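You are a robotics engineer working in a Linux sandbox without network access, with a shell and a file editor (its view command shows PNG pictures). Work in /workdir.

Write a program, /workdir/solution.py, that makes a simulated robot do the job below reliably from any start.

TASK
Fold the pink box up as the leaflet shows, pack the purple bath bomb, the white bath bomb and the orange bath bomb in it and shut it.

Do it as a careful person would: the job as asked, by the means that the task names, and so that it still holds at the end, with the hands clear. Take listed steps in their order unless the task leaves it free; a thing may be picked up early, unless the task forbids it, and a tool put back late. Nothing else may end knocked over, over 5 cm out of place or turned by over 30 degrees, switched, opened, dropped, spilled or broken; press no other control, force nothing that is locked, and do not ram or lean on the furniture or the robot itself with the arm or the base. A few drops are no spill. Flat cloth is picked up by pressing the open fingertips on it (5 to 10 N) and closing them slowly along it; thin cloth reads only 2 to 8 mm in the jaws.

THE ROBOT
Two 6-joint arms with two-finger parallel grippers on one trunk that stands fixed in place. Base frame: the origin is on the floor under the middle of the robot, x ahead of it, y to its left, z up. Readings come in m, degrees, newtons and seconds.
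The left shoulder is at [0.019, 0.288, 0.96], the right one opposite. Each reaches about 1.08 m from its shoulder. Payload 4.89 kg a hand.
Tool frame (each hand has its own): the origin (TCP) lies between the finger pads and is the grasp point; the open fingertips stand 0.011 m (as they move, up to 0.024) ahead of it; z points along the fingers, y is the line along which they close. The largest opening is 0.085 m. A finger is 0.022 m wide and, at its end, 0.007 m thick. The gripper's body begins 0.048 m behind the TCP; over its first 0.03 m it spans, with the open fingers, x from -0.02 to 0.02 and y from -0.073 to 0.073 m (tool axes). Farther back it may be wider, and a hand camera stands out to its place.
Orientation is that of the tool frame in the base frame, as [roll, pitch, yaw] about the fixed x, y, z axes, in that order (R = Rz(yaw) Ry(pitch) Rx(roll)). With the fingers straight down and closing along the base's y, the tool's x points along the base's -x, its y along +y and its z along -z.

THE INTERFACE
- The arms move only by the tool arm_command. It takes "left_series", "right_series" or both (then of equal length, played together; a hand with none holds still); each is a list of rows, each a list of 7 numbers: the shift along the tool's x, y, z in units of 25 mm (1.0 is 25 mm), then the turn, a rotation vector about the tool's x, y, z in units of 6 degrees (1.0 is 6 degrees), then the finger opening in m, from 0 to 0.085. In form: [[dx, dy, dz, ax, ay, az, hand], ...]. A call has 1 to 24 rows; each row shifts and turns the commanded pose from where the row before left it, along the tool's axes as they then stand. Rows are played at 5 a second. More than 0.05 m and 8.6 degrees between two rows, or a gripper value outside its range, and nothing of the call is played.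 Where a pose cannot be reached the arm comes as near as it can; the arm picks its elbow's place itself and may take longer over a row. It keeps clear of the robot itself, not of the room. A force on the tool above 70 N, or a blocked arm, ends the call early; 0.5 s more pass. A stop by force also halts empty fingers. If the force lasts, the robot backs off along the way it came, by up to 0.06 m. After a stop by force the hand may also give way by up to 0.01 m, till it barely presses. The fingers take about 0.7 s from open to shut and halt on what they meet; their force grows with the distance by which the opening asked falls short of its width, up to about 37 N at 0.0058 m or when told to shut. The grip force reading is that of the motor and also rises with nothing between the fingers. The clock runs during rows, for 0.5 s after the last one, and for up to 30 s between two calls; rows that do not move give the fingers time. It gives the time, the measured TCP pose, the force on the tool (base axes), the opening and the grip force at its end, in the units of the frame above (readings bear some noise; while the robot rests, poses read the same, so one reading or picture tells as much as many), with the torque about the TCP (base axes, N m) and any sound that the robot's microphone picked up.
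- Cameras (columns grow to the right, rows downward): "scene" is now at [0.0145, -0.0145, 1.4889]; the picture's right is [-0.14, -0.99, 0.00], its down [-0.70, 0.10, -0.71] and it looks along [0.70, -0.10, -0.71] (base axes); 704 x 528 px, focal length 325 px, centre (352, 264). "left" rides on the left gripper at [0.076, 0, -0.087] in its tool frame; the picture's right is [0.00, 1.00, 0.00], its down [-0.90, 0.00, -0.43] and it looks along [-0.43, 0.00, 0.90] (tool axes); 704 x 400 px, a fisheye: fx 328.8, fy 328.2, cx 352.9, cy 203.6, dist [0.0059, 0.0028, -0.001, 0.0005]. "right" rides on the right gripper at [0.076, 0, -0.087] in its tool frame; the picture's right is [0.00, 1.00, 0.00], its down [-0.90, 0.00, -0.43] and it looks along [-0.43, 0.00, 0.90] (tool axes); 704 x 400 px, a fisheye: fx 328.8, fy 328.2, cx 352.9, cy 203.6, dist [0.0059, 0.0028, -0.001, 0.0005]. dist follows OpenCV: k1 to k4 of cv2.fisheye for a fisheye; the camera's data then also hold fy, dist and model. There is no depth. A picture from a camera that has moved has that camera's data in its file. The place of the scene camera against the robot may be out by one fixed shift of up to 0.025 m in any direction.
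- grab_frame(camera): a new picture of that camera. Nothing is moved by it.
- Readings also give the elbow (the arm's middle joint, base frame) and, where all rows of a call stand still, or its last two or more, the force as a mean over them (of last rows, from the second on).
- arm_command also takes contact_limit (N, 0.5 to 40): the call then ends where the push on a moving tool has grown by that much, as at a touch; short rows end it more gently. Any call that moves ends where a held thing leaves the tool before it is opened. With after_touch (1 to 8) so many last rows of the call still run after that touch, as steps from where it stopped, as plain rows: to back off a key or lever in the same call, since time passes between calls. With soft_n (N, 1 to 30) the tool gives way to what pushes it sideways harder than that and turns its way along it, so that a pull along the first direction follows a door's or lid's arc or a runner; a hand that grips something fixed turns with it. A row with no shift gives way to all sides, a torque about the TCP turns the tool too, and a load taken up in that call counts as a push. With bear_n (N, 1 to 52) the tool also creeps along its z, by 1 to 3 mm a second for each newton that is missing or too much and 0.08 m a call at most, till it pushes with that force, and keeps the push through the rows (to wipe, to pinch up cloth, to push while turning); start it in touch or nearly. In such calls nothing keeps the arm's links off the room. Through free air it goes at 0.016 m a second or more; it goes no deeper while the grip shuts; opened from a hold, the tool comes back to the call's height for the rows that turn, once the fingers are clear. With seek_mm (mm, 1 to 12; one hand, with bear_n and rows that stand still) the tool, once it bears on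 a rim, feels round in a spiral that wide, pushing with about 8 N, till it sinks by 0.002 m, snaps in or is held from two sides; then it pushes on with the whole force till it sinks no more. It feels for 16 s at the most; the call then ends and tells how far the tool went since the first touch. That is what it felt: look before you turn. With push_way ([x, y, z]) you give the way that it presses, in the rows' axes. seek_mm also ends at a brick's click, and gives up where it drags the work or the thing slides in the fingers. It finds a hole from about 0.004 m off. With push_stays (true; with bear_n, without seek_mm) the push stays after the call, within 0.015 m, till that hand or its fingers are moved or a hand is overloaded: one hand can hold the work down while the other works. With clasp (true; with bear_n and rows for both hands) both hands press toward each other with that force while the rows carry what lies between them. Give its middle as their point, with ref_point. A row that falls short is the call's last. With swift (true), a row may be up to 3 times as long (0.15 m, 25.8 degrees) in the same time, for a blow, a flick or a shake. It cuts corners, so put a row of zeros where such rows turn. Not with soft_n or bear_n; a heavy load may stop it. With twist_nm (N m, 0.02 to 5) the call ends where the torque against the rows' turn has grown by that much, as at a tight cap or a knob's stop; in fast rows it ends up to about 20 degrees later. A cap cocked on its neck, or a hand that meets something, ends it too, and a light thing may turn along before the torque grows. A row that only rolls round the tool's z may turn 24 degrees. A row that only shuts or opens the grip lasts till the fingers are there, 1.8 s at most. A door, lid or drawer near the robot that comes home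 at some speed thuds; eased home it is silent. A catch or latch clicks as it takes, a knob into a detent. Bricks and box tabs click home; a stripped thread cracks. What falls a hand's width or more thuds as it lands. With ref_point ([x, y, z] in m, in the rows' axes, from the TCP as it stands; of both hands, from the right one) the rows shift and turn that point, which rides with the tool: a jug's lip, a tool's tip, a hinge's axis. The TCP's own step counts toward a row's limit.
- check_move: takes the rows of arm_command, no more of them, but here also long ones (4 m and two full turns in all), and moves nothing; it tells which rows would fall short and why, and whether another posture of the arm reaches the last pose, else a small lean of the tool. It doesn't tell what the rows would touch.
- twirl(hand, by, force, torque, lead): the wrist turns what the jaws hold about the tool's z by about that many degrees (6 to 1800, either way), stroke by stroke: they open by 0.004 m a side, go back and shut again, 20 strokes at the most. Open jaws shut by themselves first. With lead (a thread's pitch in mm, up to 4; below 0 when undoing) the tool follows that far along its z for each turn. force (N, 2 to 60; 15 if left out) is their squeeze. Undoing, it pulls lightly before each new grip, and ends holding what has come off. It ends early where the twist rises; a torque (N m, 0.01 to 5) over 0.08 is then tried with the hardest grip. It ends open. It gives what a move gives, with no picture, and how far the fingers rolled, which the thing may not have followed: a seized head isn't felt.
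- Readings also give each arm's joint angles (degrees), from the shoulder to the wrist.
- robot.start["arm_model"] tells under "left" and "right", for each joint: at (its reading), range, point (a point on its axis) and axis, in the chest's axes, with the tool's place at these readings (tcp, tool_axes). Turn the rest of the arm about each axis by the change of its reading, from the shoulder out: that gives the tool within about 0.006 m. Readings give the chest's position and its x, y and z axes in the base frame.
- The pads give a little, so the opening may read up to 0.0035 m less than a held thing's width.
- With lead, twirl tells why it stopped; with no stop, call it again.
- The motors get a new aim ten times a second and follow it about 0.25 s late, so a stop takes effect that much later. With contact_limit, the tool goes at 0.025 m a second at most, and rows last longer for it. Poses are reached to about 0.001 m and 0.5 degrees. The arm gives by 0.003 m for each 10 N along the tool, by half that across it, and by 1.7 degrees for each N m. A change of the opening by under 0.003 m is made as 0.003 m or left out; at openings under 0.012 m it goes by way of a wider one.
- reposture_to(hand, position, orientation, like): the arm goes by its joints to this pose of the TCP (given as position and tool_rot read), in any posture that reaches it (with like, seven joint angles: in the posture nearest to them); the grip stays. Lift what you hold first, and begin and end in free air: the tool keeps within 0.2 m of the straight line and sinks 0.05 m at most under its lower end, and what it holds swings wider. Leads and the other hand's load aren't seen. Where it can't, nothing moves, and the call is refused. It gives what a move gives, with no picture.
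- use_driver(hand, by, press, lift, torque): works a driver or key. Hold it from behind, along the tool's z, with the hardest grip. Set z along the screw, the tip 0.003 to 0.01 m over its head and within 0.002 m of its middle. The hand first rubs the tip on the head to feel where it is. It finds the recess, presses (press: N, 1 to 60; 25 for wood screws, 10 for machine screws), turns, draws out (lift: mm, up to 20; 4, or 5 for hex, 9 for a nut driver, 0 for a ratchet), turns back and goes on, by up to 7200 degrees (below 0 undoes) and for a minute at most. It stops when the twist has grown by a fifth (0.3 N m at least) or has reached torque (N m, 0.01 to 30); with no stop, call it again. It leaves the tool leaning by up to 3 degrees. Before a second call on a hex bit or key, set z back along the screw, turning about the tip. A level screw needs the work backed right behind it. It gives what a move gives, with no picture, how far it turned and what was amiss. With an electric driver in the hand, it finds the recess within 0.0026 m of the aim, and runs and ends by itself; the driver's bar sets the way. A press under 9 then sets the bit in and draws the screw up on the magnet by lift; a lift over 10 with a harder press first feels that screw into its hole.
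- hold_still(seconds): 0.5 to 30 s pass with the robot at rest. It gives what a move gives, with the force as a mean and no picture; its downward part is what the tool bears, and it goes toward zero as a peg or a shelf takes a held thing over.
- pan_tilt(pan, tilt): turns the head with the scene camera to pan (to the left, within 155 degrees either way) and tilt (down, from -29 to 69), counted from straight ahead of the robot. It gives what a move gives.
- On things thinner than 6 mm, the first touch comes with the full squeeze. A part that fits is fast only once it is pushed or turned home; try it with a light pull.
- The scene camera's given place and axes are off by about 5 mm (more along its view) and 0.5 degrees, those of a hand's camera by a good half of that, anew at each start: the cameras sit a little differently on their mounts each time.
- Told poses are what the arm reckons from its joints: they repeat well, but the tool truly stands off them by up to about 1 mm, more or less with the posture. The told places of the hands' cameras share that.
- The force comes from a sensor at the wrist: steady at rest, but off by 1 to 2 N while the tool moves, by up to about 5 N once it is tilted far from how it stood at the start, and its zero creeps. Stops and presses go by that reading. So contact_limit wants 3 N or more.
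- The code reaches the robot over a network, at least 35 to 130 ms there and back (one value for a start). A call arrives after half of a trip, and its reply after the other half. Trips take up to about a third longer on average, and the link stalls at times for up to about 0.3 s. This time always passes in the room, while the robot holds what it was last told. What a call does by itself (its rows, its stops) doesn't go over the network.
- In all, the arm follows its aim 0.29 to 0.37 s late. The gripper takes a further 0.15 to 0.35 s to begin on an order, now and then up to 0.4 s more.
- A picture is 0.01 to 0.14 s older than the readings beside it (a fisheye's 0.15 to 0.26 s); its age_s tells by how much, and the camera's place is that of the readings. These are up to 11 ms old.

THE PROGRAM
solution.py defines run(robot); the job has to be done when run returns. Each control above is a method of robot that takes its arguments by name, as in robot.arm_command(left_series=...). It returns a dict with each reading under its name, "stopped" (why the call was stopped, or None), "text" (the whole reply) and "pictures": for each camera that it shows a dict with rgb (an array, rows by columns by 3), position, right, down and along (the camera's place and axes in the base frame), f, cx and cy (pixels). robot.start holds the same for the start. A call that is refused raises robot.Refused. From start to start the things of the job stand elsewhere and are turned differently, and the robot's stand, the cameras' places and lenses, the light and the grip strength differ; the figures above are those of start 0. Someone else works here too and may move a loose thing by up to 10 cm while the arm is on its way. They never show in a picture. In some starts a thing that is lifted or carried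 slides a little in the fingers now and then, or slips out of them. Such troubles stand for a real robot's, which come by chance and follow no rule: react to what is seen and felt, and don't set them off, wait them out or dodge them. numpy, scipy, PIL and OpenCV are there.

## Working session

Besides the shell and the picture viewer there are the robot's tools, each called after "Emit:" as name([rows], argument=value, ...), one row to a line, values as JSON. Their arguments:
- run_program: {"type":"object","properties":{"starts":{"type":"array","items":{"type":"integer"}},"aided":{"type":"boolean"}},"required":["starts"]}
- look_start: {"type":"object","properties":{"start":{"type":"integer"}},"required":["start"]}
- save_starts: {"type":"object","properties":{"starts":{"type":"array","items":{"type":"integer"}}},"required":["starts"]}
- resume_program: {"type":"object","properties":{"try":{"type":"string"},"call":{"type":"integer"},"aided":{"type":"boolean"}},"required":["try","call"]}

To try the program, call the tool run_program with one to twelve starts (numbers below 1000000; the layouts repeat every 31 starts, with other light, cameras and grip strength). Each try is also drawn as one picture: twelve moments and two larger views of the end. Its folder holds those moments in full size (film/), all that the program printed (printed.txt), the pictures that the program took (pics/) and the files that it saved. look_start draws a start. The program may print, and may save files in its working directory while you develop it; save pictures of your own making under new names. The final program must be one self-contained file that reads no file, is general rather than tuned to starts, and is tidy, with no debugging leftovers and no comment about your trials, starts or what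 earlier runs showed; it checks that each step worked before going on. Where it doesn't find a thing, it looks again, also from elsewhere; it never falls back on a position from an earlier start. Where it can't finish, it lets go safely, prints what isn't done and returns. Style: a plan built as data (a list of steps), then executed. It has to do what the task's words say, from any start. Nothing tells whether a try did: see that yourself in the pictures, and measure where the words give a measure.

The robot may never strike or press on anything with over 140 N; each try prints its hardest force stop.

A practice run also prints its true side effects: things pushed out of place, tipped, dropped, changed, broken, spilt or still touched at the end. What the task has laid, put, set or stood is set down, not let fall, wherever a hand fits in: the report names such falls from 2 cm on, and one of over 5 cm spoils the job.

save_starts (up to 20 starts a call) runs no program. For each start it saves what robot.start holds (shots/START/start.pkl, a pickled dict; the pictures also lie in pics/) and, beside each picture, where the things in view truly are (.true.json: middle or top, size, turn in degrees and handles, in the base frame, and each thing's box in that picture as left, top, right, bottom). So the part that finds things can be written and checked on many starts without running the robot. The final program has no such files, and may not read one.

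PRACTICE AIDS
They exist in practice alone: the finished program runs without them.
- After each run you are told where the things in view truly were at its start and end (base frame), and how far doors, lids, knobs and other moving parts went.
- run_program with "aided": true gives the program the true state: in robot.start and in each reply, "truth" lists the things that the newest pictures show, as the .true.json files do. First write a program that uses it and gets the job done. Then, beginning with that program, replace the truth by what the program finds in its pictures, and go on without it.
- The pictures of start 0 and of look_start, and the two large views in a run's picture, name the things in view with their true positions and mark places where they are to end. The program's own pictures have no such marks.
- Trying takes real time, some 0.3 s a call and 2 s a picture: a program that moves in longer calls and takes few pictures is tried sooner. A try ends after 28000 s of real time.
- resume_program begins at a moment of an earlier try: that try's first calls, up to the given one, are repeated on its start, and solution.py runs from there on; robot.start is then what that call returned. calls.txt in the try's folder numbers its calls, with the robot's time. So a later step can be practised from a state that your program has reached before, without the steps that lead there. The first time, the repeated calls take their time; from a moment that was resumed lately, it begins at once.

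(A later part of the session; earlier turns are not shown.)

```bash
cd /workdir; cat src/a_core.py src/b_box.py src/g_plan.py src/z_dev.py; cat build lg
```

```text
"""Fold the pink box, pack the three bath bombs in it and shut it.

Lengths are metres and angles degrees. The box frame has its origin on the table under the middle
of the box's floor, y toward the lid and x toward the far side. A "way" is a tuple
(middle of the fingertips, orientation of the tool, opening of the fingers).
"""
import re
from collections import namedtuple
from copy import copy

import cv2
import numpy as np
from scipy import ndimage
from scipy.spatial.transform import Rotation

X, Y, Z = np.eye(3)
HANDS = ("left", "right")
SIDE = {"left": 1, "right": -1}
OTHER = {"left": "right", "right": "left"}


class Trouble(Exception):
    """A step met something that it did not expect."""


class Retry(Trouble):
    """A step ran through, but its check shows that it has to be done again."""


def sind(angle):
    return np.sin(np.radians(angle))


def cosd(angle):
    return np.cos(np.radians(angle))


def unit(vector):
    return vector / np.linalg.norm(vector, axis=-1, keepdims=True)


def rot(axis, angle):
    return Rotation.from_rotvec(np.asarray(axis, float) * np.radians(angle)).as_matrix()


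def heading(angle):
    return np.array([cosd(angle), sind(angle), 0.0])


def bearing(vector):
    return float(np.degrees(np.arctan2(vector[1], vector[0])))


def wrap(angle, period=360.0):
    return (angle + period / 2) % period - period / 2


class Frame:
    """A place on the table: an origin and a turn about the vertical."""

    def __init__(self, x, y, z, yaw):
        self.origin, self.yaw, self.axes = np.array([x, y, z], float), float(yaw), rot(Z, yaw)

    def point(self, local):
        return self.origin + np.asarray(local, float) @ self.axes.T

    def local(self, point):
        return (np.asarray(point, float) - self.origin) @ self.axes

    def way(self, way):
        return self.point(way[0]), self.axes @ way[1], way[2]

    def toward(self, other, share):
        origin = self.origin + share * (other.origin - self.origin)
        return Frame(*origin, self.yaw + share * wrap(other.yaw - self.yaw))

    def distance(self, other):
        """About how far the corners of the box lie apart in the two places."""
        turn = np.radians(abs(wrap(other.yaw - self.yaw)))
        return float(np.linalg.norm(other.origin - self.origin) + 0.12 * turn)


# ------------------------------------------------------------------------------------ the arms

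OPEN = 0.085
FINGER_HALF_WIDTH, FINGER_END = 0.011, 0.007
GIVE = 0.00045                      # how far an arm gives for each newton
SHOULDER = {hand: np.array([0.06, 0.42 * SIDE[hand], 0.96]) for hand in HANDS}
ARM_LENGTH, ARM_OFFSET, WRIST_LINK, TOOL_LENGTH = 0.817, 0.134, 0.1, 0.242
DOWN = np.diag([-1.0, 1.0, -1.0])   # fingers down, closing along y, camera toward the robot
ACROSS = {hand: rot(Z, -90 * SIDE[hand]) @ DOWN for hand in HANDS}   # closing along x


def finger_reach(gap):
    """How far the fingertips stand ahead of the TCP."""
    return np.sqrt(0.0575 ** 2 - (0.037 - (OPEN - gap) / 2) ** 2) - 0.033


def tip_corners(tool):
    """The corners of the shut fingertips, from their middle."""
    return np.array([[i * FINGER_HALF_WIDTH, j * FINGER_END, 0] for i in (-1, 1) for j in (-1, 1)]) @ tool.T


def wrist_state(hand, tip, tool, gap):
    """The reach that the arm has to spare at these ways, and the angle of its last joint."""
    along = tool[..., 2]
    wrist = tip - along * (finger_reach(np.asarray(gap)) + TOOL_LENGTH)[..., None] - SHOULDER[hand]
    span = np.maximum(np.hypot(wrist[..., 0], wrist[..., 1]), ARM_OFFSET)
    swing = np.arctan2(wrist[..., 1], wrist[..., 0]) + SIDE[hand] * np.arcsin(ARM_OFFSET / span)
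    out = np.stack([np.cos(swing), np.sin(swing), 0 * swing], -1)
    link = unit(-along[..., 2:] * out + (along * out).sum(-1, keepdims=True) * Z)
    stretch = np.hypot(np.sqrt(span ** 2 - ARM_OFFSET ** 2) - WRIST_LINK * (link * out).sum(-1),
                       wrist[..., 2] - WRIST_LINK * link[..., 2])
    roll = np.arctan2((link * tool[..., 1]).sum(-1), -(link * tool[..., 0]).sum(-1))
    return ARM_LENGTH - stretch, np.degrees(roll)


class Arms:
    """Moves the hands along ways given in the base frame."""

    def __init__(self, robot):
        self.robot, self.last, self.sounds = robot, robot.start, ""
        self.aim = {hand: (*self.tcp(hand), min(OPEN, self.gap(hand))) for hand in HANDS}

    def tcp(self, hand):
        turn = Rotation.from_euler("xyz", self.last[hand + "_tool_rot"], degrees=True)
        return np.array(self.last[hand + "_position"]), turn.as_matrix()

    def gap(self, hand):
        return float(self.last[hand + "_finger_gap"])

    def force(self, hand):
        return np.array(self.last[hand + "_contact_force"])

    def tip(self, hand):
        place, tool = self.tcp(hand)
        return place + tool[:, 2] * finger_reach(np.clip(self.gap(hand), 0, OPEN))

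    def way(self, hand):
        """The way that the hand was last sent to."""
        place, tool, gap = self.aim[hand]
        return place + tool[:, 2] * finger_reach(gap), tool, gap

    def sync(self, hand):
        self.aim[hand] = (*self.tcp(hand), self.aim[hand][2])

    def rows(self, hand, ways, step):
        """The rows that lead along these ways, each with the way that it reaches."""
        place, tool, _ = self.aim[hand]
        rows = []
        for tip, goal_tool, gap in ways:
            goal = tip - goal_tool[:, 2] * finger_reach(gap)
            turn = Rotation.from_matrix(tool.T @ goal_tool).as_rotvec(degrees=True)
            count = max(1, int(np.ceil(max(np.linalg.norm(goal - place) / step, np.linalg.norm(turn) / 8))))
            part = Rotation.from_rotvec(turn / count, degrees=True).as_matrix()
            for point in np.linspace(place, goal, count + 1)[1:]:
                row = [float(value) for value in (*tool.T @ (point - place) / 0.025, *turn / count / 6, gap)]
                place, tool = point, tool @ part
                rows.append((row, (place + tool[:, 2] * finger_reach(gap), tool, gap)))
            place, tool = goal, goal_tool
            self.aim[hand] = (place, tool, gap)
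        return rows

    def play(self, ways, step=0.04, **options):
        """Plays the ways of one or both hands. Tells whether a touch ended the move."""
        rows = {hand: self.rows(hand, ways[hand], step) for hand in ways}
        count = max(len(series) for series in rows.values())
        for series in rows.values():
            series += [([0.0] * 6 + series[-1][0][6:], series[-1][1])] * (count - len(series))
        for first in range(0, count, 24):
            call = {hand + "_series": [row for row, _ in rows[hand][first:first + 24]] for hand in rows}
            self.last = self.robot.arm_command(**call, **options)
            text, stopped = self.last["text"], self.last["stopped"]
            self.sounds += "".join(line for line in text.splitlines() if line.startswith("heard"))
            if stopped or "out of reach" in text:
                row = re.search(r"row (\d+)", text)
                done = min(first + (int(row[1]) if row else 1), count)
                rest = {hand: [self.way(hand)] for hand in HANDS}
                for hand in rows:
                    rest[hand] = [way for _, way in rows[hand][min(done, count - 1):]]
                    self.aim[hand] = (*self.tcp(hand), rows[hand][done - 1][0][6])
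                for hand in HANDS if stopped else ():   # a stop ends the push of both hands
                    self.sync(hand)
                if stopped and "left the tool" in stopped:   # a finger that was pushed aside came free
                    return self.play(rest, step, **options)
                if stopped and "contact_limit" in options and "changed by" in stopped:
                    return True
                raise Trouble(stopped or "a pose is out of reach")
        return False

    def move(self, hand, ways, step=0.04, **options):
        return self.play({hand: ways}, step, **options)

    def shift(self, hand, by, step=0.04, **options):
        tip, tool, gap = self.way(hand)
        return self.move(hand, [(tip + by, tool, gap)], step, **options)

    def route(self, hand, way, height):
        """Ways that lead to `way` over `height`, with the last joint kept off its ends."""
        tip, tool, gap = self.way(hand)
        start, end = (point + Z * max(0.0, height - point[2]) for point in (tip, way[0]))
        ways = [(start, tool, gap)] if start[2] > tip[2] + 0.005 else []
        if abs(wrist_state(hand, start, tool, gap)[1] - wrist_state(hand, end, *way[1:])[1]) > 140:
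            middle = (start + end) / 2
            out = (middle - SHOULDER[hand]) * (X + Y)
            middle = middle - unit(out) * max(0.0, np.linalg.norm(out) - 0.8)
            ways.append((middle, rot(Z, bearing(out)) @ DOWN, way[2]))
        return ways + [(end, *way[1:]), way]

    def travel(self, ways, height):
        """Takes one or both hands through free air to these ways."""
        self.play({hand: self.route(hand, way, height) for hand, way in ways.items()}, 0.045)
        for hand in ways:
            self.sync(hand)

    def wait(self, seconds):
        self.last = self.robot.hold_still(seconds=seconds)


# ------------------------------------------------------------------------------------- the box

CARD = 0.0028
WALL_TOP = 0.057
Panel = namedtuple("Panel", "parent hinge out length outline")


def mirrored(half):
    """An outline from its half with x > 0."""
    return half + [(-x, y) for x, y in reversed(half)]


def cut_panels():
    """The panels of the blank as it lies flat. Each outline begins and ends at its hinge."""
    shapes = {
        "floor": (None, (0, 0), Y, 0, mirrored([(0.0815, -0.0865), (0.0815, 0.0866)])),
        "front wall": ("floor", (0, -0.0865), -Y, 0.0509, mirrored([(0.0825, -0.0865), (0.0825, -0.1374)])),
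        "wall top": ("front wall", (0, -0.1374), -Y, 0.0069, mirrored([(0.0825, -0.1374), (0.079, -0.1443)])),
        "inner wall": ("wall top", (0, -0.1443), -Y, 0.0472, mirrored(
            [(0.079, -0.1443), (0.075, -0.1915), (0.061, -0.1915), (0.061, -0.1945), (0.029, -0.1945),
             (0.029, -0.1915)])),
        "back wall": ("floor", (0, 0.0866), Y, 0.0511, mirrored([(0.0815, 0.0866), (0.0815, 0.1377)])),
        "lid": ("back wall", (0, 0.1377), Y, 0.1631, mirrored([(0.077, 0.1377), (0.077, 0.3008)])),
        "flap": ("lid", (0, 0.3008), Y, 0.042, mirrored([(0.0715, 0.3008), (0.061, 0.343)])),
    }
    wing = [(0.0068, 0), (0.008, 0.007), (0.011, 0.0135), (0.015, 0.0185), (0.024, 0.0265), (0.038, 0.0355),
            (0.052, 0.0418), (0.138, 0.0418), (0.1555, 0)]
    ear = [(0.084, 0.083), (0.084, 0.1415), (0.121, 0.1415), (0.1305, 0.121), (0.1305, 0.083)]
    side = [(0.0815, -0.0835), (0.1327, -0.0835), (0.1327, 0.0835), (0.0815, 0.0835)]
    for where, sx in (("near", -1), ("far", 1)):
        shapes[f"{where} side"] = ("floor", (sx * 0.0815, 0), sx * X, 0.0512, [(sx * x, y) for x, y in side])
        shapes[f"{where} wing"] = ("lid", (sx * 0.077, 0), sx * X, 0.042,
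                                   [(sx * (0.077 + depth), 0.1377 + along) for along, depth in wing])
        for end, sy in (("back", 1), ("front", -1)):
            shapes[f"{where} {end} ear"] = (f"{where} side", (0, sy * 0.083), sy * Y, 0.058,
                                            [(sx * x, sy * y) for x, y in ear])
    return {name: Panel(parent, np.array([*hinge, 0.0]), out, length, np.array(outline))
            for name, (parent, hinge, out, length, outline) in shapes.items()}


PANELS = cut_panels()


def panel_poses(angles):
    """For each panel, the turn and the shift that take it from the flat blank to its folded place."""
    poses = {"floor": (np.eye(3), np.zeros(3))}
    for name, panel in PANELS.items():
        if panel.parent:
            turn, pivot = rot(np.cross(panel.out, Z), angles[name]), panel.hinge + Z * CARD / 2
            axes, origin = poses[panel.parent]
            poses[name] = (axes @ turn, origin + axes @ (pivot - turn @ pivot))
    return poses


# ------------------------------------------------------------------------------------ the plan

Step = namedtuple("Step", "title action arguments")
PLAN = [
    Step("find the blank and the bath bombs", Job.survey, ()),
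    Step("fold up the near side", Job.fold, ("near side", "tray", 157, 85)),
    Step("fold up the far side", Job.fold, ("far side", "tray", 157, 85)),
    *(Step(f"fold in the {name}", Job.fold_ear, (name,)) for name in EARS),
    Step("prise up the inner wall", Job.prise_open, ("inner wall", "tray", 20)),
    Step("roll the front wall over and lock it", Job.lock_front, ()),
    Step("crease the near wing", Job.fold, ("near wing", "wings", 95, 38)),
    Step("fold up the far wing", Job.fold, ("far wing", "wings", 160, 86)),
    Step("fold up the flap", Job.fold, ("flap", "wings", 168, 96)),
    Step("pack the purple bath bomb", Job.pack, ("purple", (0.045, -0.02), 0)),
    Step("pack the white bath bomb", Job.pack, ("white", (0.0, 0.056), 90)),
    Step("pack the orange bath bomb", Job.pack, ("orange", (-0.045, -0.02), 0)),
    Step("prise up the lid", Job.prise_open, ("lid", "lid", 7)),
    Step("shut the lid", Job.shut, ()),
]


def carry_out(job, step, robot):
    """Tries a step a few times. Gives None if it worked, else what last went wrong."""
    trouble = None
    for _ in range(5):
        try:
            if trouble and not isinstance(trouble, Retry):
                job.withdraw()
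                if job.table:
                    job.overview()
            step.action(job, *step.arguments)
            return None
        except (Trouble, robot.Refused) as error:
            trouble = error
    return trouble


def run(robot):
    job = Job(robot)
    for index, step in enumerate(PLAN):
        trouble = carry_out(job, step, robot)
        if trouble:
            print(f"Stopped: {trouble}. Not done: {', '.join(rest.title for rest in PLAN[index:])}.")
            break
    else:
        print("The box is folded, packed and shut.")
    try:
        job.withdraw()
    except (Trouble, robot.Refused) as error:
        print(f"The hands could not be taken fully clear: {error}.")

# ================= development overlay
import sys, pickle, time, traceback
np.set_printoptions(precision=4, suppress=True, linewidth=200)
_log = open('log.txt', 'w')
def L(*a):
    _log.write(' '.join(str(x) for x in a) + '\n'); _log.flush()
DEV = dict(job=None, calls=0, T={}, seen=[], pics=[], strict=STRICT, t0=time.time())
TN = {'near side': 'left side', 'far side': 'right side', 'near wing': 'left lid wing', 'far wing': 'right lid wing', 'flap': 'lid flap',
      **{f'{w} {e} ear': f"{'left' if w == 'near' else 'right'} {e} ear" for w in ('near', 'far') for e in ('back', 'front')},
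      **{n: n for n in ('front wall', 'wall top', 'inner wall', 'back wall', 'lid')}}
AB = {n: ''.join(w[0] for w in n.split()) if ' ' in n else n for n in PANELS}
AB.update({'front wall': 'FW', 'back wall': 'BW'})
def _v(a, k=1000, d=1): return '[' + ' '.join(f'{x * k:.{d}f}' for x in a) + ']'
def _note(r):
    t = r.get('truth')
    if t:
        if isinstance(t, dict): t = t.get('things', t)
        for k in t: DEV['T'][k['name']] = k
        DEV['seen'] = [k['name'] for k in t]
def true_angles():
    return {n: DEV['T']['pink box ' + t]['now'] for n, t in TN.items() if 'pink box ' + t in DEV['seen']}
def true_frame():
    T = DEV['T']
    if 'pink box' not in DEV['seen']: return None
    b = T['pink box']; A = [(0, 0)]; B = [b['centre'][:2]]; ta = true_angles()
    loc = {'back wall': (0, .0866), 'front wall': (0, -.0865), 'left side': (-.0815, 0), 'right side': (.0815, 0)}
    if abs(ta.get('back wall', 9)) < 2:
        loc['lid'] = (0, .1377)
        if abs(ta.get('lid', 9)) < 2: loc['lid flap'] = (0, .3008)
    for k, v in loc.items():
        if 'pink box ' + k in DEV['seen']: A.append(v); B.append(T['pink box ' + k]['pivot'][:2])
    A = np.array(A); B = np.array(B); yaw = b['yaw']
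    if len(A) > 2:
        a = A - A.mean(0); bb = B - B.mean(0); yaw = np.degrees(np.arctan2((a[:, 0] * bb[:, 1] - a[:, 1] * bb[:, 0]).sum(), (a * bb).sum()))
    return Frame(*(B.mean(0) - rot(Z, yaw)[:2, :2] @ A.mean(0)), 0.74, yaw)
class Spy:
    def __init__(s, r): s._r = r; s.start = r.start; s.Refused = r.Refused; s.prev = {}
    def __getattr__(s, name):
        f = getattr(s._r, name)
        def call(**kw):
            r = f(**kw); DEV['calls'] += 1; _note(r); job = DEV['job']
            if name in ('arm_command', 'hold_still') and job:
                fr = sys._getframe(1); names = []
                while fr and fr.f_code.co_name != 'carry_out':
                    if fr.f_code.co_name not in ('play', 'move', 'shift', 'wrapped'): names.append(fr.f_code.co_name)
                    fr = fr.f_back
                job.arms.last = r; o = ''
                for h in [h for h in HANDS if h + '_series' in kw or r['stopped']] or HANDS:
                    tip = job.arms.tip(h)
                    o += f" {h[0]}{_v(job.box.local(tip))} F{_v(job.box.axes.T @ job.arms.force(h), 1)} g{job.arms.gap(h) * 1000:.0f}"
                ta = true_angles(); ch = {AB[n]: round(a) for n, a in ta.items() if abs(a - s.prev.get(n, 0)) > 0.9}
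                s.prev.update({n: a for n, a in ta.items() if AB[n] in ch})
                tf = true_frame(); d = job.box.local(tf.origin) if tf else None
                if tf and (np.linalg.norm(d[:2]) > 0.002 or abs(wrap(tf.yaw - job.box.yaw)) > 0.8): o += f" box{_v(d[:2])}{wrap(tf.yaw - job.box.yaw):.1f}"
                ex = [x[:160] for x in r['text'].split('\n') if x and not x.startswith(('time_s', 'left_', 'right_', 'chest', 'head pan', 'left joints', 'right joints'))]
                L(f"  {DEV['calls']} {r['time_s']:.0f}s {'<'.join(names[:2])}{o}", ' '.join(f'{k}:{v}' for k, v in ch.items()), *ex)
            return r
        return call
def _wrap(name, after=None, before=None):
    f = getattr(Job, name)
    def wrapped(self, *a, **k):
        if before: before(self, *a, **k)
        t = time.process_time(); r = f(self, *a, **k); DEV['dt'] = time.process_time() - t
        if after: after(self, r, *a, **k)
        return r
    setattr(Job, name, wrapped)
def _cmp(job, tag):
    tf, ta = true_frame(), true_angles(); o = f"@({job.state['x']:.3f},{job.state['y']:.3f},{job.state['z']:.4f},{job.state['yaw']:.1f})"
    if tf: o += f" err{_v(tf.local(job.box.origin))}{wrap(job.box.yaw - tf.yaw):.2f}"
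    L(f" * {tag} {o}", ' '.join(f"{AB[n]}:{job.state[n]:.0f}" + (f"/{ta[n]:.0f}" if n in ta and abs(ta[n] - job.state[n]) > 1 else '') for n in TN if abs(job.state[n]) > 1 or abs(ta.get(n, 0)) > 2), f"cpu{DEV['dt']:.1f}")
def _pic(job, p, cam):
    tf = true_frame()
    DEV['pics'].append(dict(call=DEV['calls'], cam=cam, last={k: v for k, v in job.arms.last.items() if k not in ('pictures', 'truth')}, data={k: v for k, v in p.data.items() if k != 'rgb'},
                            png=cv2.imencode('.png', p.data['rgb'])[1], state=dict(job.state), bombs={c: tuple(b) for c, b in job.bombs.items()}, carrying=job.carrying,
                            angles=true_angles(), frame=tf and (*tf.origin, tf.yaw), truth={n: DEV['T'][n] for n in DEV['seen'] if 'bomb' in n}))
_wrap('picture', _pic)
_misfit = misfit
def misfit(p, s):
    DEV['mis'] = _misfit(p, s); return DEV['mis']
def _seen(job, r, p, searches=({},), loose=False):
    DEV['pics'][-1]['searches'] = searches
    _cmp(job, f"see {p.camera} {'ok' if r else 'BAD'} mis{DEV['mis']:.3f}")
_wrap('see_box', _seen)
def _bombs(job, *a):
    o = ''
    for c, b in job.bombs.items():
        t = DEV['T'].get(c + ' bath bomb'); o += f" {c[0]}{_v(job.box.local(b.middle)[:2], d=0)}{'' if b.whole else 'part'}"
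        if t: o += f"e{_v((b.middle - t['centre'])[:2], d=0)}" + (f"tilt{t['tilt']}" if t['tilt'] else '')
    L(' * bombs' + o)
_wrap('see_bombs', _bombs); _wrap('overview', _bombs)
def _surv(job, r):
    _cmp(job, 'survey'); L(' * mounts', *[_v([job.state[k] for k in mount(c)][:3]) + _v([job.state[k] for k in mount(c)][3:], 1, 3) for c in CAMERA_SPREADS], 'table', job.table.frame.origin, job.table.frame.yaw, np.round(job.table.ends, 2))
_wrap('survey', _surv)
_wrap('slide', before=lambda job, g: L(' * slide to', g.origin, g.yaw))
_wrap('pick', before=lambda job, c, g: L(f' * pick {c} az{g.azimuth:.0f} lean{g.lean} w{g.width * 1000:.0f}'))
_wrap('carry', before=lambda job, c, g, goal: L(f' * carry to {_v(job.box.local(goal.middle))} az{goal.azimuth - job.box.yaw:.0f}'))
def _save(job, index):
    d = {k: v for k, v in job.__dict__.items() if k not in ('robot', 'arms', 'stages', 'table', 'held', 'bombs')}
    d['table'] = job.table and dict(job.table.__dict__, frame=(*job.table.frame.origin, job.table.frame.yaw))
    d['held'] = next((k for k, v in globals().items() if k.startswith('HOLD_') and v is job.held), None)
    d['bombs'] = {c: tuple(b) for c, b in job.bombs.items()}; d['aim'] = dict(job.arms.aim); d['index'] = index; d['calls'] = DEV['calls']; d['model'] = job.robot.start['arm_model']
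    DEV.setdefault('saves', {})[DEV['calls']] = pickle.loads(pickle.dumps(d))
def _load(job, d):
    d = dict(d); job.arms.aim = d.pop('aim'); DEV['calls'] = d.pop('calls'); index = d.pop('index'); job.robot.start = dict(job.robot.start, arm_model=d.pop('model'))
    t = d.pop('table')
    if t: job.table = Table.__new__(Table); job.table.__dict__.update(t, frame=Frame(*t['frame']))
    h = d.pop('held'); job.held = h and globals()[h]; job.bombs = {c: Bomb(*b) for c, b in d.pop('bombs').items()}
    job.__dict__.update(d); return index
class Halt(Exception): pass
def _step(i, step):
    def action(job, *a):
        _save(job, i); L(f"== {i} {step.title} (call {DEV['calls']}, real {time.time() - DEV['t0']:.0f}s)")
        if STOP is not None and i >= STOP: raise Halt
        try: getattr(Job, step.action.__name__)(job, *a)
        except Exception as e:
            L('!! ' + type(e).__name__, e)
            if not isinstance(e, (Trouble, Halt)): L(traceback.format_exc()[-900:])
            if DEV['strict'] and not isinstance(e, Retry): raise Halt
            raise
    return step._replace(action=action)
_run, _init = run, Job.__init__
def run(robot):
    global PLAN
    _note(robot.start); spy = Spy(robot); PLAN = [_step(i, s) for i, s in enumerate(PLAN)]
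    saved = RESUME and pickle.loads(__import__('zlib').decompress(__import__('base64').b85decode(RESUME)))
    if saved: PLAN = PLAN[saved['index']:]
    def init(job, r):
        _init(job, r); DEV['job'] = job
        if saved: _load(job, saved)
    Job.__init__ = init
    try: _run(spy)
    except Halt: pass
    except Exception: L(traceback.format_exc()); raise
    finally:
        L(f"== end real {time.time() - DEV['t0']:.0f}s", {AB[n]: a for n, a in true_angles().items()})
        pickle.dump(dict(pics=DEV['pics'], saves=DEV.get('saves'), model=spy.start.get('arm_model')), open('dev.pkl', 'wb'))
#!/usr/bin/env python3
# ./build [final] [strict] [stop=N] [resume=RUN:CALL] [extra=file]
import sys,glob,pickle,zlib,base64
opt=dict((a.split('=')+[True])[:2] for a in sys.argv[1:])
code=''.join(open(f).read() for f in sorted(glob.glob('/workdir/src/[a-y]_*.py')))
if 'final' not in opt:
    res=None
    if 'resume' in opt:
        r,c=opt['resume'].split(':'); d=pickle.load(open(glob.glob(f'/workdir/runs/{r}*')[0]+'/dev.pkl','rb'))['saves'][int(c)]
        res=base64.b85encode(zlib.compress(pickle.dumps(d))).decode()
    code+=f"\nSTRICT={'strict' in opt}\nSTOP={opt.get('stop')}\nRESUME={res!r}\n"
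    if 'extra' in opt: code+=open(opt['extra']).read()
    code+=open('/workdir/src/z_dev.py').read()
open('/workdir/solution.py','w').write(code); compile(code,'solution.py','exec'); print(len(code.splitlines()),'lines',len(code),'bytes')
#!/bin/bash
# ./lg [run prefix] : log of a run, shortened
d=$(ls -d /workdir/runs/${1}* | tail -1); [ -n "$1" ] && d=$(ls -d /workdir/runs/${1}*)
for x in $d; do echo "#### $x"; sed 's/stopped in row \([0-9]*\) (\(.\)[a-z]* hand): the force on the tool changed.*/TOUCH\1\2/' $x/log.txt; done
```

```bash
cd /workdir; cat src/d_strokes.py src/e_places.py
```

```text
# ------------------------------------------------------- strokes: ways given in the box frame

CLEAR = 0.09                        # a height that clears the walls and the bath bombs


def leaning(angle, tool):
    """The tool with its body leant toward the front of the box (below 0: toward the lid)."""
    return rot(X, angle) @ tool


def on_corner(point, tool, toward):
    """The way that puts the lower edge of the shut fingertips that faces `toward` at this point."""
    corners = tip_corners(tool)
    along = np.cross(Z, toward)
    lowest = corners[corners[:, 2] < corners[:, 2].min() + 1e-4].mean(0)
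    return point - toward * (corners @ toward).max() - Z * lowest[2] - along * (lowest @ along), tool, 0.0


def resting(point, tool):
    """The way in which the shut fingertips just rest on this point's height."""
    return np.asarray(point, float) - Z * tip_corners(tool)[:, 2].min(), tool, 0.0


Hold = namedtuple("Hold", "hand way force view")   # view: the y that the other hand looks at meanwhile
HOLD_FLOOR = Hold("right", resting((0, 0, CARD), leaning(40, DOWN)), 45, 0.09)
HOLD_INNER_WALL = Hold("right", resting((0, -0.176, CARD), leaning(35, DOWN)), 40, 0.0)
HOLD_TRAY = Hold("left", resting((0, 0.02, CARD), leaning(-35, DOWN)), 45, -0.11)
HOLD_LID = Hold("right", resting((0, 0.19, CARD), leaning(30, DOWN)), 45, 0.3)
HOLD_WALL = Hold("right", (np.array([0, -0.0936, 0.052]), leaning(15, ACROSS["right"]), 0.0), 30, 0.16)


class Crease(namedtuple("Crease", "hand hold hinge out length tool push lift shorten")):
    """A panel that lies flat is prised up by the friction of a fingertip pushed on its free edge."""

    def at(self, out, up):
        return on_corner(np.array([*self.hinge, up]) + self.out * out, self.tool, -self.out)

    def prise(self, radius, depth):
        angles = np.arange(5, self.lift + 1, 5)
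        radii = radius - self.shorten * np.minimum(angles / 20, 1)
        return [self.at(r * cosd(a), r * sind(a) - depth) for a, r in zip(angles, radii)]

    def back_off(self):
        radius, angle = self.length + 0.008, self.lift - 10
        return [self.at(radius * cosd(angle), radius * sind(angle)), self.at(radius, radius * sind(angle) - 0.01)]

    def behind(self, angle):
        """The fingertip on the outer face of the panel while that stands at this angle."""
        radius = self.length - 0.009
        lift = np.interp(angle, [60, 100], [0, CARD / 2])
        return self.at(radius * cosd(angle) + lift * sind(angle), 0.001 + radius * sind(angle) - lift * cosd(angle))

    def bend(self, peak):
        return [self.at(self.length + 0.006, 0.008)] + [self.behind(a) for a in [*np.arange(15, peak, 7.5), peak]]

    def unbend(self, peak):
        last, out = (90, 0.025) if peak > 125 else (40, 0.05)
        ways = [self.behind(angle) for angle in np.linspace(peak, last, 6)[1:]]
        return ways + [self.at(out, self.length - 0.005), self.at(out + 0.005, CLEAR)]

    def key_ways(self):
        return [self.at(self.length + 0.008, up) for up in (0.0, CLEAR)] + [self.behind(150)]


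SIDE_TOOL, WING_TOOL = leaning(-18, ACROSS["left"]), leaning(-15, ACROSS["left"])
CREASES = {
    "near side": Crease("left", HOLD_FLOOR, (-0.0815, 0.02), -X, 0.0512, SIDE_TOOL, 15, 70, 0.002),
    "far side": Crease("left", HOLD_FLOOR, (0.0815, 0.02), X, 0.0512, SIDE_TOOL, 15, 70, 0.002),
    "inner wall": Crease("right", HOLD_TRAY, (0, -0.1374), -Y, 0.054, DOWN, 12, 60, 0.005),
    "near wing": Crease("left", HOLD_LID, (-0.077, 0.235), -X, 0.042, WING_TOOL, 12, 70, 0.002),
    "far wing": Crease("left", HOLD_LID, (0.077, 0.235), X, 0.042, WING_TOOL, 12, 70, 0.002),
    "flap": Crease("left", HOLD_LID, (0, 0.3008), Y, 0.042, DOWN, 12, 70, 0.002),
    "lid": Crease("left", HOLD_WALL, (0, 0.1377), Y, 0.1645, ACROSS["left"], 10, 40, 0.001),
}


def ear_stroke(name, gap):
    """One finger sweeps the ear round the corner; then the jaws pinch it toward its side, down to `gap`."""
    sx, sy = (1 if "far" in name else -1), (1 if "back" in name else -1)
    tool = rot(Y, -6 - 6 * sx) @ WING_TOOL

    def finger(x, beyond, z, opening):
        return np.array([sx * (x + opening / 2), sy * (0.083 + beyond), z]), tool, opening

    def sweep(angle):
        x = 0.0925 + 0.0015 * cosd(angle) - 0.042 * sind(angle)
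        beyond = 0.011 + 0.042 * cosd(angle) + 0.0015 * sind(angle)
        return finger(x, beyond, 0.019, float(np.interp(angle, [-45, 45], [0.012, 0.06])))

    def pinch(opening):
        return finger(0.084 - opening, -0.02, 0.022, opening)

    hover = [finger(0.14, 0.035, CLEAR, 0.012)]
    round_ = [finger(0.14, 0.035, 0.019, 0.012)] + [sweep(angle) for angle in range(-45, 91, 15)]
    round_ += [finger(0.052, 0.003, 0.019, opening) for opening in (0.045, 0.045, 0.034, 0.034, 0.034)]
    round_ += [finger(0.052, -0.02, 0.022, 0.034)]
    squeeze = [pinch(opening) for opening in np.linspace(0.030, gap, 4)] + [pinch(gap)] * 20
    leave = [pinch(opening) for opening in np.linspace(gap, 0.034, 4)]
    leave += [finger(0.05, 0, 0.022, 0.034), finger(0.05, 0.025, 0.027, 0.034), finger(0.055, 0.035, CLEAR, 0.034)]
    return hover, round_, squeeze, leave


def front_finger(y, z, lean, edge=1):
    """The right hand's shut fingertips with their rear edge (below 0: their front edge) at y, z."""
    back = edge * FINGER_HALF_WIDTH
    return np.array([0, y - back * cosd(lean), z - back * sind(lean)]), leaning(lean, ACROSS["right"]), 0.0


def front_jaws(y, z, share=1.0):
    """One fingertip's front edge at y, z on the inner wall, and the other fingertip over the wall top."""
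    tool, gap = leaning(-2 * share, rot(Y, -30 * share) @ rot(Z, -12 * share) @ ACROSS["right"]), 0.07 * share
    return np.array([0, y, z]) - tool @ (FINGER_HALF_WIDTH, gap / 2, 0), tool, gap


def front_stroke(half_up=False):
    """Raise the front wall, tip the inner wall over into the box, and press it home against the ears."""
    under = [front_finger(-0.205, 0.06, 20), front_finger(-0.195, 0.01, 20), front_finger(-0.177, 0.01, 20)]
    up = [front_finger(-0.0865 - radius * cosd(angle), radius * sind(angle), 20) for angle, radius in
          ((15, 0.086), (30, 0.083), (45, 0.083), (60, 0.084), (75, 0.085), (90, 0.085), (100, 0.085))]
    over = [front_finger(-0.083 - 0.037 * cosd(angle) - CARD / 2 * sind(angle),
                         WALL_TOP + 0.037 * sind(angle) - CARD / 2 * cosd(angle),
                         float(np.interp(angle, [135, 165, 180], [20, 10, 0])), np.sign(180 - angle))
            for angle in range(135, 226, 15)]
    if half_up:
        under, over = [front_finger(-0.14, 0.1, 20), front_finger(-0.14, 0.025, 20)], over[5:]
        up = [front_finger(y, z, 20) for y, z in ((-0.11, 0.03), (-0.086, 0.042), (-0.084, 0.06), (-0.06, 0.061))]
    spread = [front_jaws(-0.058, 0.032, share) for share in np.linspace(0, 1, 9)]
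    home = [front_jaws(y, z) for y, z in ((-0.07, 0.028), (-0.079, 0.026), (-0.083, 0.023))]
    home += [front_jaws(-0.083, z) for z in (0.023, 0.021, 0.019, 0.017, 0.015, 0.013, 0.002)]
    return under, up + over + spread, home


def on_lid(wall, lid, along, lean, slant=0.0, gap=0.0):
    """The left hand with one fingertip on the lid's outer face, 31 mm in from the near edge.

    wall and lid are the angles of the back wall and the lid, and `along` counts from the lid's hinge.
    The other fingertip lies `gap` away, round the near edge by `slant`.
    """
    up = np.array([0, cosd(wall + lid), sind(wall + lid)])
    normal = np.cross(up, X)
    hinge = np.array([0, 0.0866 + 0.0511 * cosd(wall), CARD / 2 + 0.0511 * sind(wall)])
    touch = hinge + up * along + normal * CARD / 2 - X * 0.0474
    closing, inward = X * cosd(slant) + normal * sind(slant), X * sind(slant) - normal * cosd(slant)
    pointing, across = inward * cosd(lean) - up * sind(lean), up * cosd(lean) + inward * sind(lean)
    tool = np.column_stack([np.cross(closing, pointing), closing, pointing])
    return touch - closing * gap / 2 - across * FINGER_HALF_WIDTH, tool, gap


def on_wing(wall, lid, along, lean, wing):
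    """As on_lid, with the other fingertip holding the near wing at this angle."""
    across = 0.0296 + 0.033 * cosd(wing) + CARD / 2 * sind(wing)
    down = CARD / 2 + 0.033 * sind(wing) - CARD / 2 * cosd(wing)
    return on_lid(wall, lid, along, lean, np.degrees(np.arctan2(down, across)), float(np.hypot(across, down)))


def lid_stroke():
    """From under the prised lid: raise it, hold the near wing in and lead both wings into the box."""
    tool = leaning(-25, ACROSS["left"])
    under = [(np.array([-0.0474, y, z]), tool, 0.0) for y, z in ((0.325, 0.04), (0.325, 0.0085), (0.29, 0.0085))]
    up = [on_lid(wall, lid, along, 135 - wall - lid) for wall, lid, along in
          ((5, 12, 0.125), (15, 16, 0.118), (30, 20, 0.12), (45, 25, 0.123), (60, 30, 0.126), (72, 33, 0.13),
           (76, 33, 0.13))]
    up += [on_lid(76, 33, 0.13, 26, gap=gap) for gap in (0.01, 0.02, 0.03, 0.04, 0.05, 0.06, 0.063, 0.063, 0.063)]
    tuck = [on_wing(*pose) for pose in
            ((76, 33, 0.13, 26, 40), (76, 33, 0.13, 26, 55), (77, 33, 0.13, 25, 70), (78, 33, 0.131, 24, 85),
             (79, 33, 0.132, 23, 100), (80, 33, 0.132, 22, 108)) for _ in range(2)]
    enter = [on_wing(*pose, 108) for pose in ((84, 34, 0.134, 17), (86, 42, 0.135, 7), (88, 50, 0.135, 0),
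                                              (88, 62, 0.135, 0))]
    free = [on_wing(88, 62, 0.135, 0, wing) for wing in (85, 85, 60, 60)]
    free += [on_lid(88, 64, 0.135, 0, -8, gap) for gap in (0.06, 0.055, 0.04, 0.03, 0.02, 0.01, 0.0, 0.0)]
    return under, up, tuck, enter, free + [on_lid(88, 73, 0.135, 0)]


# --------------------------------------------------------------- where the box has to stand

Stage = namedtuple("Stage", "ways rests")   # the ways of each hand; the points that need the table under them
FLOOR_CORNERS = [(sx * 0.0815, sy * 0.0865, 0) for sx in (-1, 1) for sy in (-1, 1)]
EARS = [f"{where} {end} ear" for end in ("back", "front") for where in ("far", "near")]


def stage(creases=(), holds=(), left=(), right=(), rests=()):
    ways = {"left": list(left), "right": list(right)}
    for name in creases:
        ways[CREASES[name].hand] += CREASES[name].key_ways()
    holds = [*holds, *(CREASES[name].hold for name in creases)]
    for hold in holds:
        ways[hold.hand] += [hold.way, (hold.way[0] + Z * CLEAR, *hold.way[1:])]
    return Stage(ways, np.array([*FLOOR_CORNERS, *rests, *(hold.way[0] for hold in holds)]))


def stages():
    ear_ways = [way for name in EARS for part in ear_stroke(name, 0.02)[:2] for way in part[::2]]
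    packing = [(np.array([x, y, z]), DOWN, 0.05) for x, y in ((0.04, -0.01), (0, 0.052)) for z in (0.005, 0.07)]
    lid_ways = [way for part in lid_stroke() for way in part[::3]]
    return {
        "tray": stage(("near side", "far side", "inner wall"), [HOLD_INNER_WALL], ear_ways,
                      [way for part in front_stroke() for way in part[::2]], [(-0.05, -0.2, 0)]),
        "wings": stage(("near wing", "far wing", "flap"), rests=[(-0.06, 0.31, 0), (-0.06, 0.14, 0)]),
        "pack": stage(right=packing),
        "lid": stage(("lid",), left=lid_ways, rests=[(-0.05, 0.33, 0)]),
    }


def outline_points(angles):
    """The outline of the box as seen from above, in the box frame."""
    points = np.vstack([RIMS[name][0][::2] @ axes.T + origin for name, (axes, origin) in panel_poses(angles).items()])
    hull = cv2.convexHull(points[:, :2].astype(np.float32))[:, 0]
    return np.column_stack([hull, 0 * hull[:, 0]])


def margins(work, table, origins, yaw):
    """The least that is to spare for this work, in reach, table and room, with the box at these origins."""
    turn, spare = rot(Z, yaw), []
    for hand, ways in work.ways.items():
        if ways:
            tips, tools, gaps = (np.array(part) for part in zip(*ways))
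            tips = origins[:, None] + tips @ turn.T
            reach, roll = wrist_state(hand, tips, turn @ tools, gaps)
            spare += [reach.min(1) - 0.012, (168 - np.abs(roll).max(1)) / 500, table.room(tips).min(1) - 0.09]
    spare.append(table.inside(origins[:, None] + work.rests @ turn.T).min(1) - 0.008)
    return np.min(spare, 0)


def crowding(work, angles, origins, yaw, points):
    """How deep these points, taken as bath bombs, lie in the way of the box or of the fingers that work on it."""
    low = [tip for ways in work.ways.values() for tip, _, _ in ways if tip[2] < 0.035]
    local = (points[None] - origins[:, None]) @ rot(Z, yaw)
    outline = outline_points(angles)
    beside = np.maximum(outline.min(0) - local, local - outline.max(0))[..., :2].max(-1)
    fingers = np.linalg.norm((local[:, :, None] - low)[..., :2], axis=-1).min(-1)
    return np.maximum(np.maximum(0.05 - beside, 0.07 - fingers), 0)


def best_place(works, table, box, angles, bombs):
    """The place for the box that suits the first of these works best, and those after it if it can."""
    best, best_score = box, -np.inf
    origins = level_grid(box.origin, 0.25, 0.01).reshape(-1, 3)
    origins = origins[(table.inside(origins) > 0.08) & (table.frame.local(origins)[:, 0] < 0.24)]
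    points = np.array([bomb.middle for bomb in bombs]).reshape(-1, 3)
    for yaw in table.frame.yaw + np.arange(-20, 31, 5):
        score = np.minimum(margins(works[0], table, origins, yaw), 0.02)
        for later in works[1:]:
            score += 0.2 * np.clip(margins(later, table, origins, yaw), -0.01, 0.015)
        score -= 0.15 * crowding(works[0], angles, origins, yaw, points).sum(1)
        score -= 0.005 * np.linalg.norm(origins - box.origin, axis=1) + 0.0001 * abs(yaw - 0.8 * table.frame.yaw)
        if score.max() > best_score:
            best, best_score = Frame(*origins[np.argmax(score)], yaw), score.max()
    return best


def reaching(hand, point):
    """The tool leant toward the shoulder, which lets the arm reach far."""
    return rot(Z, bearing(point - SHOULDER[hand])) @ rot(Y, -25) @ DOWN


def gaze(hand, target, azimuth, distance, gap=0.0):
    """A way from which the hand's camera sees the target, leant toward the shoulder as far as the reach needs."""
    out = bearing(target - SHOULDER[hand])
    for lean in range(0, 55, 5):
        tool = rot(heading(out + 90), -lean) @ rot(Z, azimuth) @ DOWN
        camera = target - distance * tool @ (-sind(13), 0, cosd(13))
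        way = camera + tool @ (-0.076, 0, 0.087 + finger_reach(gap)), tool, gap
        if wrist_state(hand, *way)[0] > 0.025:
            break
    return way


# ------------------------------------------------------------------- gripping the bath bombs

GRIP_HEIGHT, JAW_PLAY = 0.004, 0.011
Grip = namedtuple("Grip", "middle azimuth lean width")   # azimuth: where the tool points when it leans


def grip_way(grip, gap):
    tool = rot(Z, grip.azimuth) @ rot(Y, -grip.lean) @ DOWN
    tip = grip.middle + heading(grip.azimuth) * 0.012 * sind(grip.lean)
    tip = tip + Z * (GRIP_HEIGHT + FINGER_HALF_WIDTH * abs(sind(grip.lean)))
    return tip + tool[:, 2] * (finger_reach(gap) - finger_reach(grip.width)), tool, gap


def gripper_points(way):
    """Points that outline the lower parts of the gripper."""
    tip, tool, gap = way
    rings = [(0.011, gap / 2, 0), (0.011, gap / 2 + 0.007, 0), (0.011, gap / 2 + 0.0125, 0.006),
             (0.011, gap / 2 + 0.0125, 0.02), (0.019, gap / 2 + 0.0125, 0.038), (0.015, gap / 2 + 0.022, 0.042),
             (0.015, gap / 2 + 0.031, 0.042), (0.019, 0.073, 0.07), (0.019, 0.055, 0.07)]
    points = [(i * x, j * y, -back) for x, y, back in rings for i in (-1, 0, 1) for j in (-1, 1)]
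    points += [(x, y, -0.1) for x in (-0.056, 0.062, 0.08, 0.098) for y in (-0.025, 0, 0.025)]
    return tip + np.array(points) @ tool.T


class Relief:
    """How high the box and the bath bombs stand, with a margin round them."""

    CELL, SPAN = 0.001, 0.7

    def __init__(self, state, bombs, margin):
        box = frame_of(state)
        self.corner = box.origin - self.SPAN * (X + Y)
        shapes = [box.point((RIMS[name][0] + Z * CARD / 2) @ axes.T + origin)
                  for name, (axes, origin) in panel_poses(state).items()]
        shapes += [bomb.outline + Z * BOMB_HEIGHT for bomb in bombs]
        self.heights = np.full((int(2 * self.SPAN / self.CELL),) * 2, box.origin[2], np.float32)
        for shape in sorted(shapes, key=lambda shape: shape[:, 2].max()):
            polygon, height = [self.cells(shape)[:, ::-1].copy()], float(shape[:, 2].max())
            cv2.fillPoly(self.heights, polygon, height)
            cv2.polylines(self.heights, polygon, True, height, max(1, int(2 * margin / self.CELL)))

    def cells(self, points):
        cells = np.round((points - self.corner)[..., :2] / self.CELL).astype(np.int32)
        return np.clip(cells, 0, len(self.heights) - 1)

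    def at(self, points):
        cells = self.cells(points)
        return self.heights[cells[..., 0], cells[..., 1]]

    def clears(self, points):
        return (points[..., 2] > self.at(points)).all(-1)


def level_grips(bomb):
    """The ways to close the jaws across a bath bomb, each with how far its faces slant against the pads."""
    for azimuth in range(-90, 90, 10):
        along, closing = heading(azimuth), heading(azimuth + 90)
        u, v = (bomb.outline - bomb.middle) @ along, (bomb.outline - bomb.middle) @ closing
        for aside in (0.0, -0.005, 0.005):
            bands = [v[np.abs(u - aside - shift) < 0.004] for shift in (-0.007, 0, 0.007)]
            if all(len(band) for band in bands):
                high, low = np.array([(band.max(), band.min()) for band in bands]).T
                slant = np.degrees(np.arctan(max(abs(high[2] - high[0]), abs(low[2] - low[0])) / 0.014))
                middle = bomb.middle + along * aside + closing * (high.max() + low.min()) / 2
                yield Grip(middle, azimuth, 0, high.max() - low.min()), slant + 600 * abs(aside)


def workable(way, table, relief):
    reach, roll = wrist_state("right", way[0] + Z * np.array([[0], [0.03]]), *way[1:])
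    points = gripper_points(way)
    return reach.min() > 0.012 and abs(roll).max() < 166 and table.room(points).min() > 0.02 and relief.clears(points)


def choose_grip(bomb, table, relief, leans, most_slant):
    """The steadiest grip on this bath bomb that the right hand can reach without touching anything else."""
    out, choices = bearing(bomb.middle - SHOULDER["right"]), []
    for grip, slant in level_grips(bomb):
        if slant <= most_slant and grip.width < OPEN - JAW_PLAY:
            for lean in leans:
                for azimuth in (grip.azimuth, grip.azimuth + 180):
                    cost = slant + 700 * grip.width + 0.4 * abs(lean) + 0.03 * abs(wrap(azimuth - out))
                    choices.append((cost, grip._replace(azimuth=azimuth, lean=lean)))
    for _, grip in sorted(choices, key=lambda choice: choice[0]):
        if workable(grip_way(grip, grip.width + JAW_PLAY), table, relief):
            return grip
    return None


def carried(bomb, grip, goal):
    """The bath bomb as it stands once the hand has taken it from one grip to the other."""
    turn = rot(Z, goal.azimuth - grip.azimuth)
    return Bomb(*(goal.middle + (points - grip.middle) @ turn.T for points in bomb[:2]), True)


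def choose_goal(bomb, grip, goals, table, relief):
    """The first of these grips at which the bath bomb can be set down and let go."""
    for goal in goals:
        if relief.clears(carried(bomb, grip, goal).outline + Z * 0.002):
            if workable(grip_way(goal, grip.width + 0.007), table, relief):
                return goal
    return None


def in_tray(box, points, slack=0.0):
    """Whether these points lie on the floor of the box, out of the way of the lid's wings and flap."""
    local = box.local(points)
    return bool((np.abs(local[..., :2] - (0, 0.005)) < 0.073 + slack).all())
```

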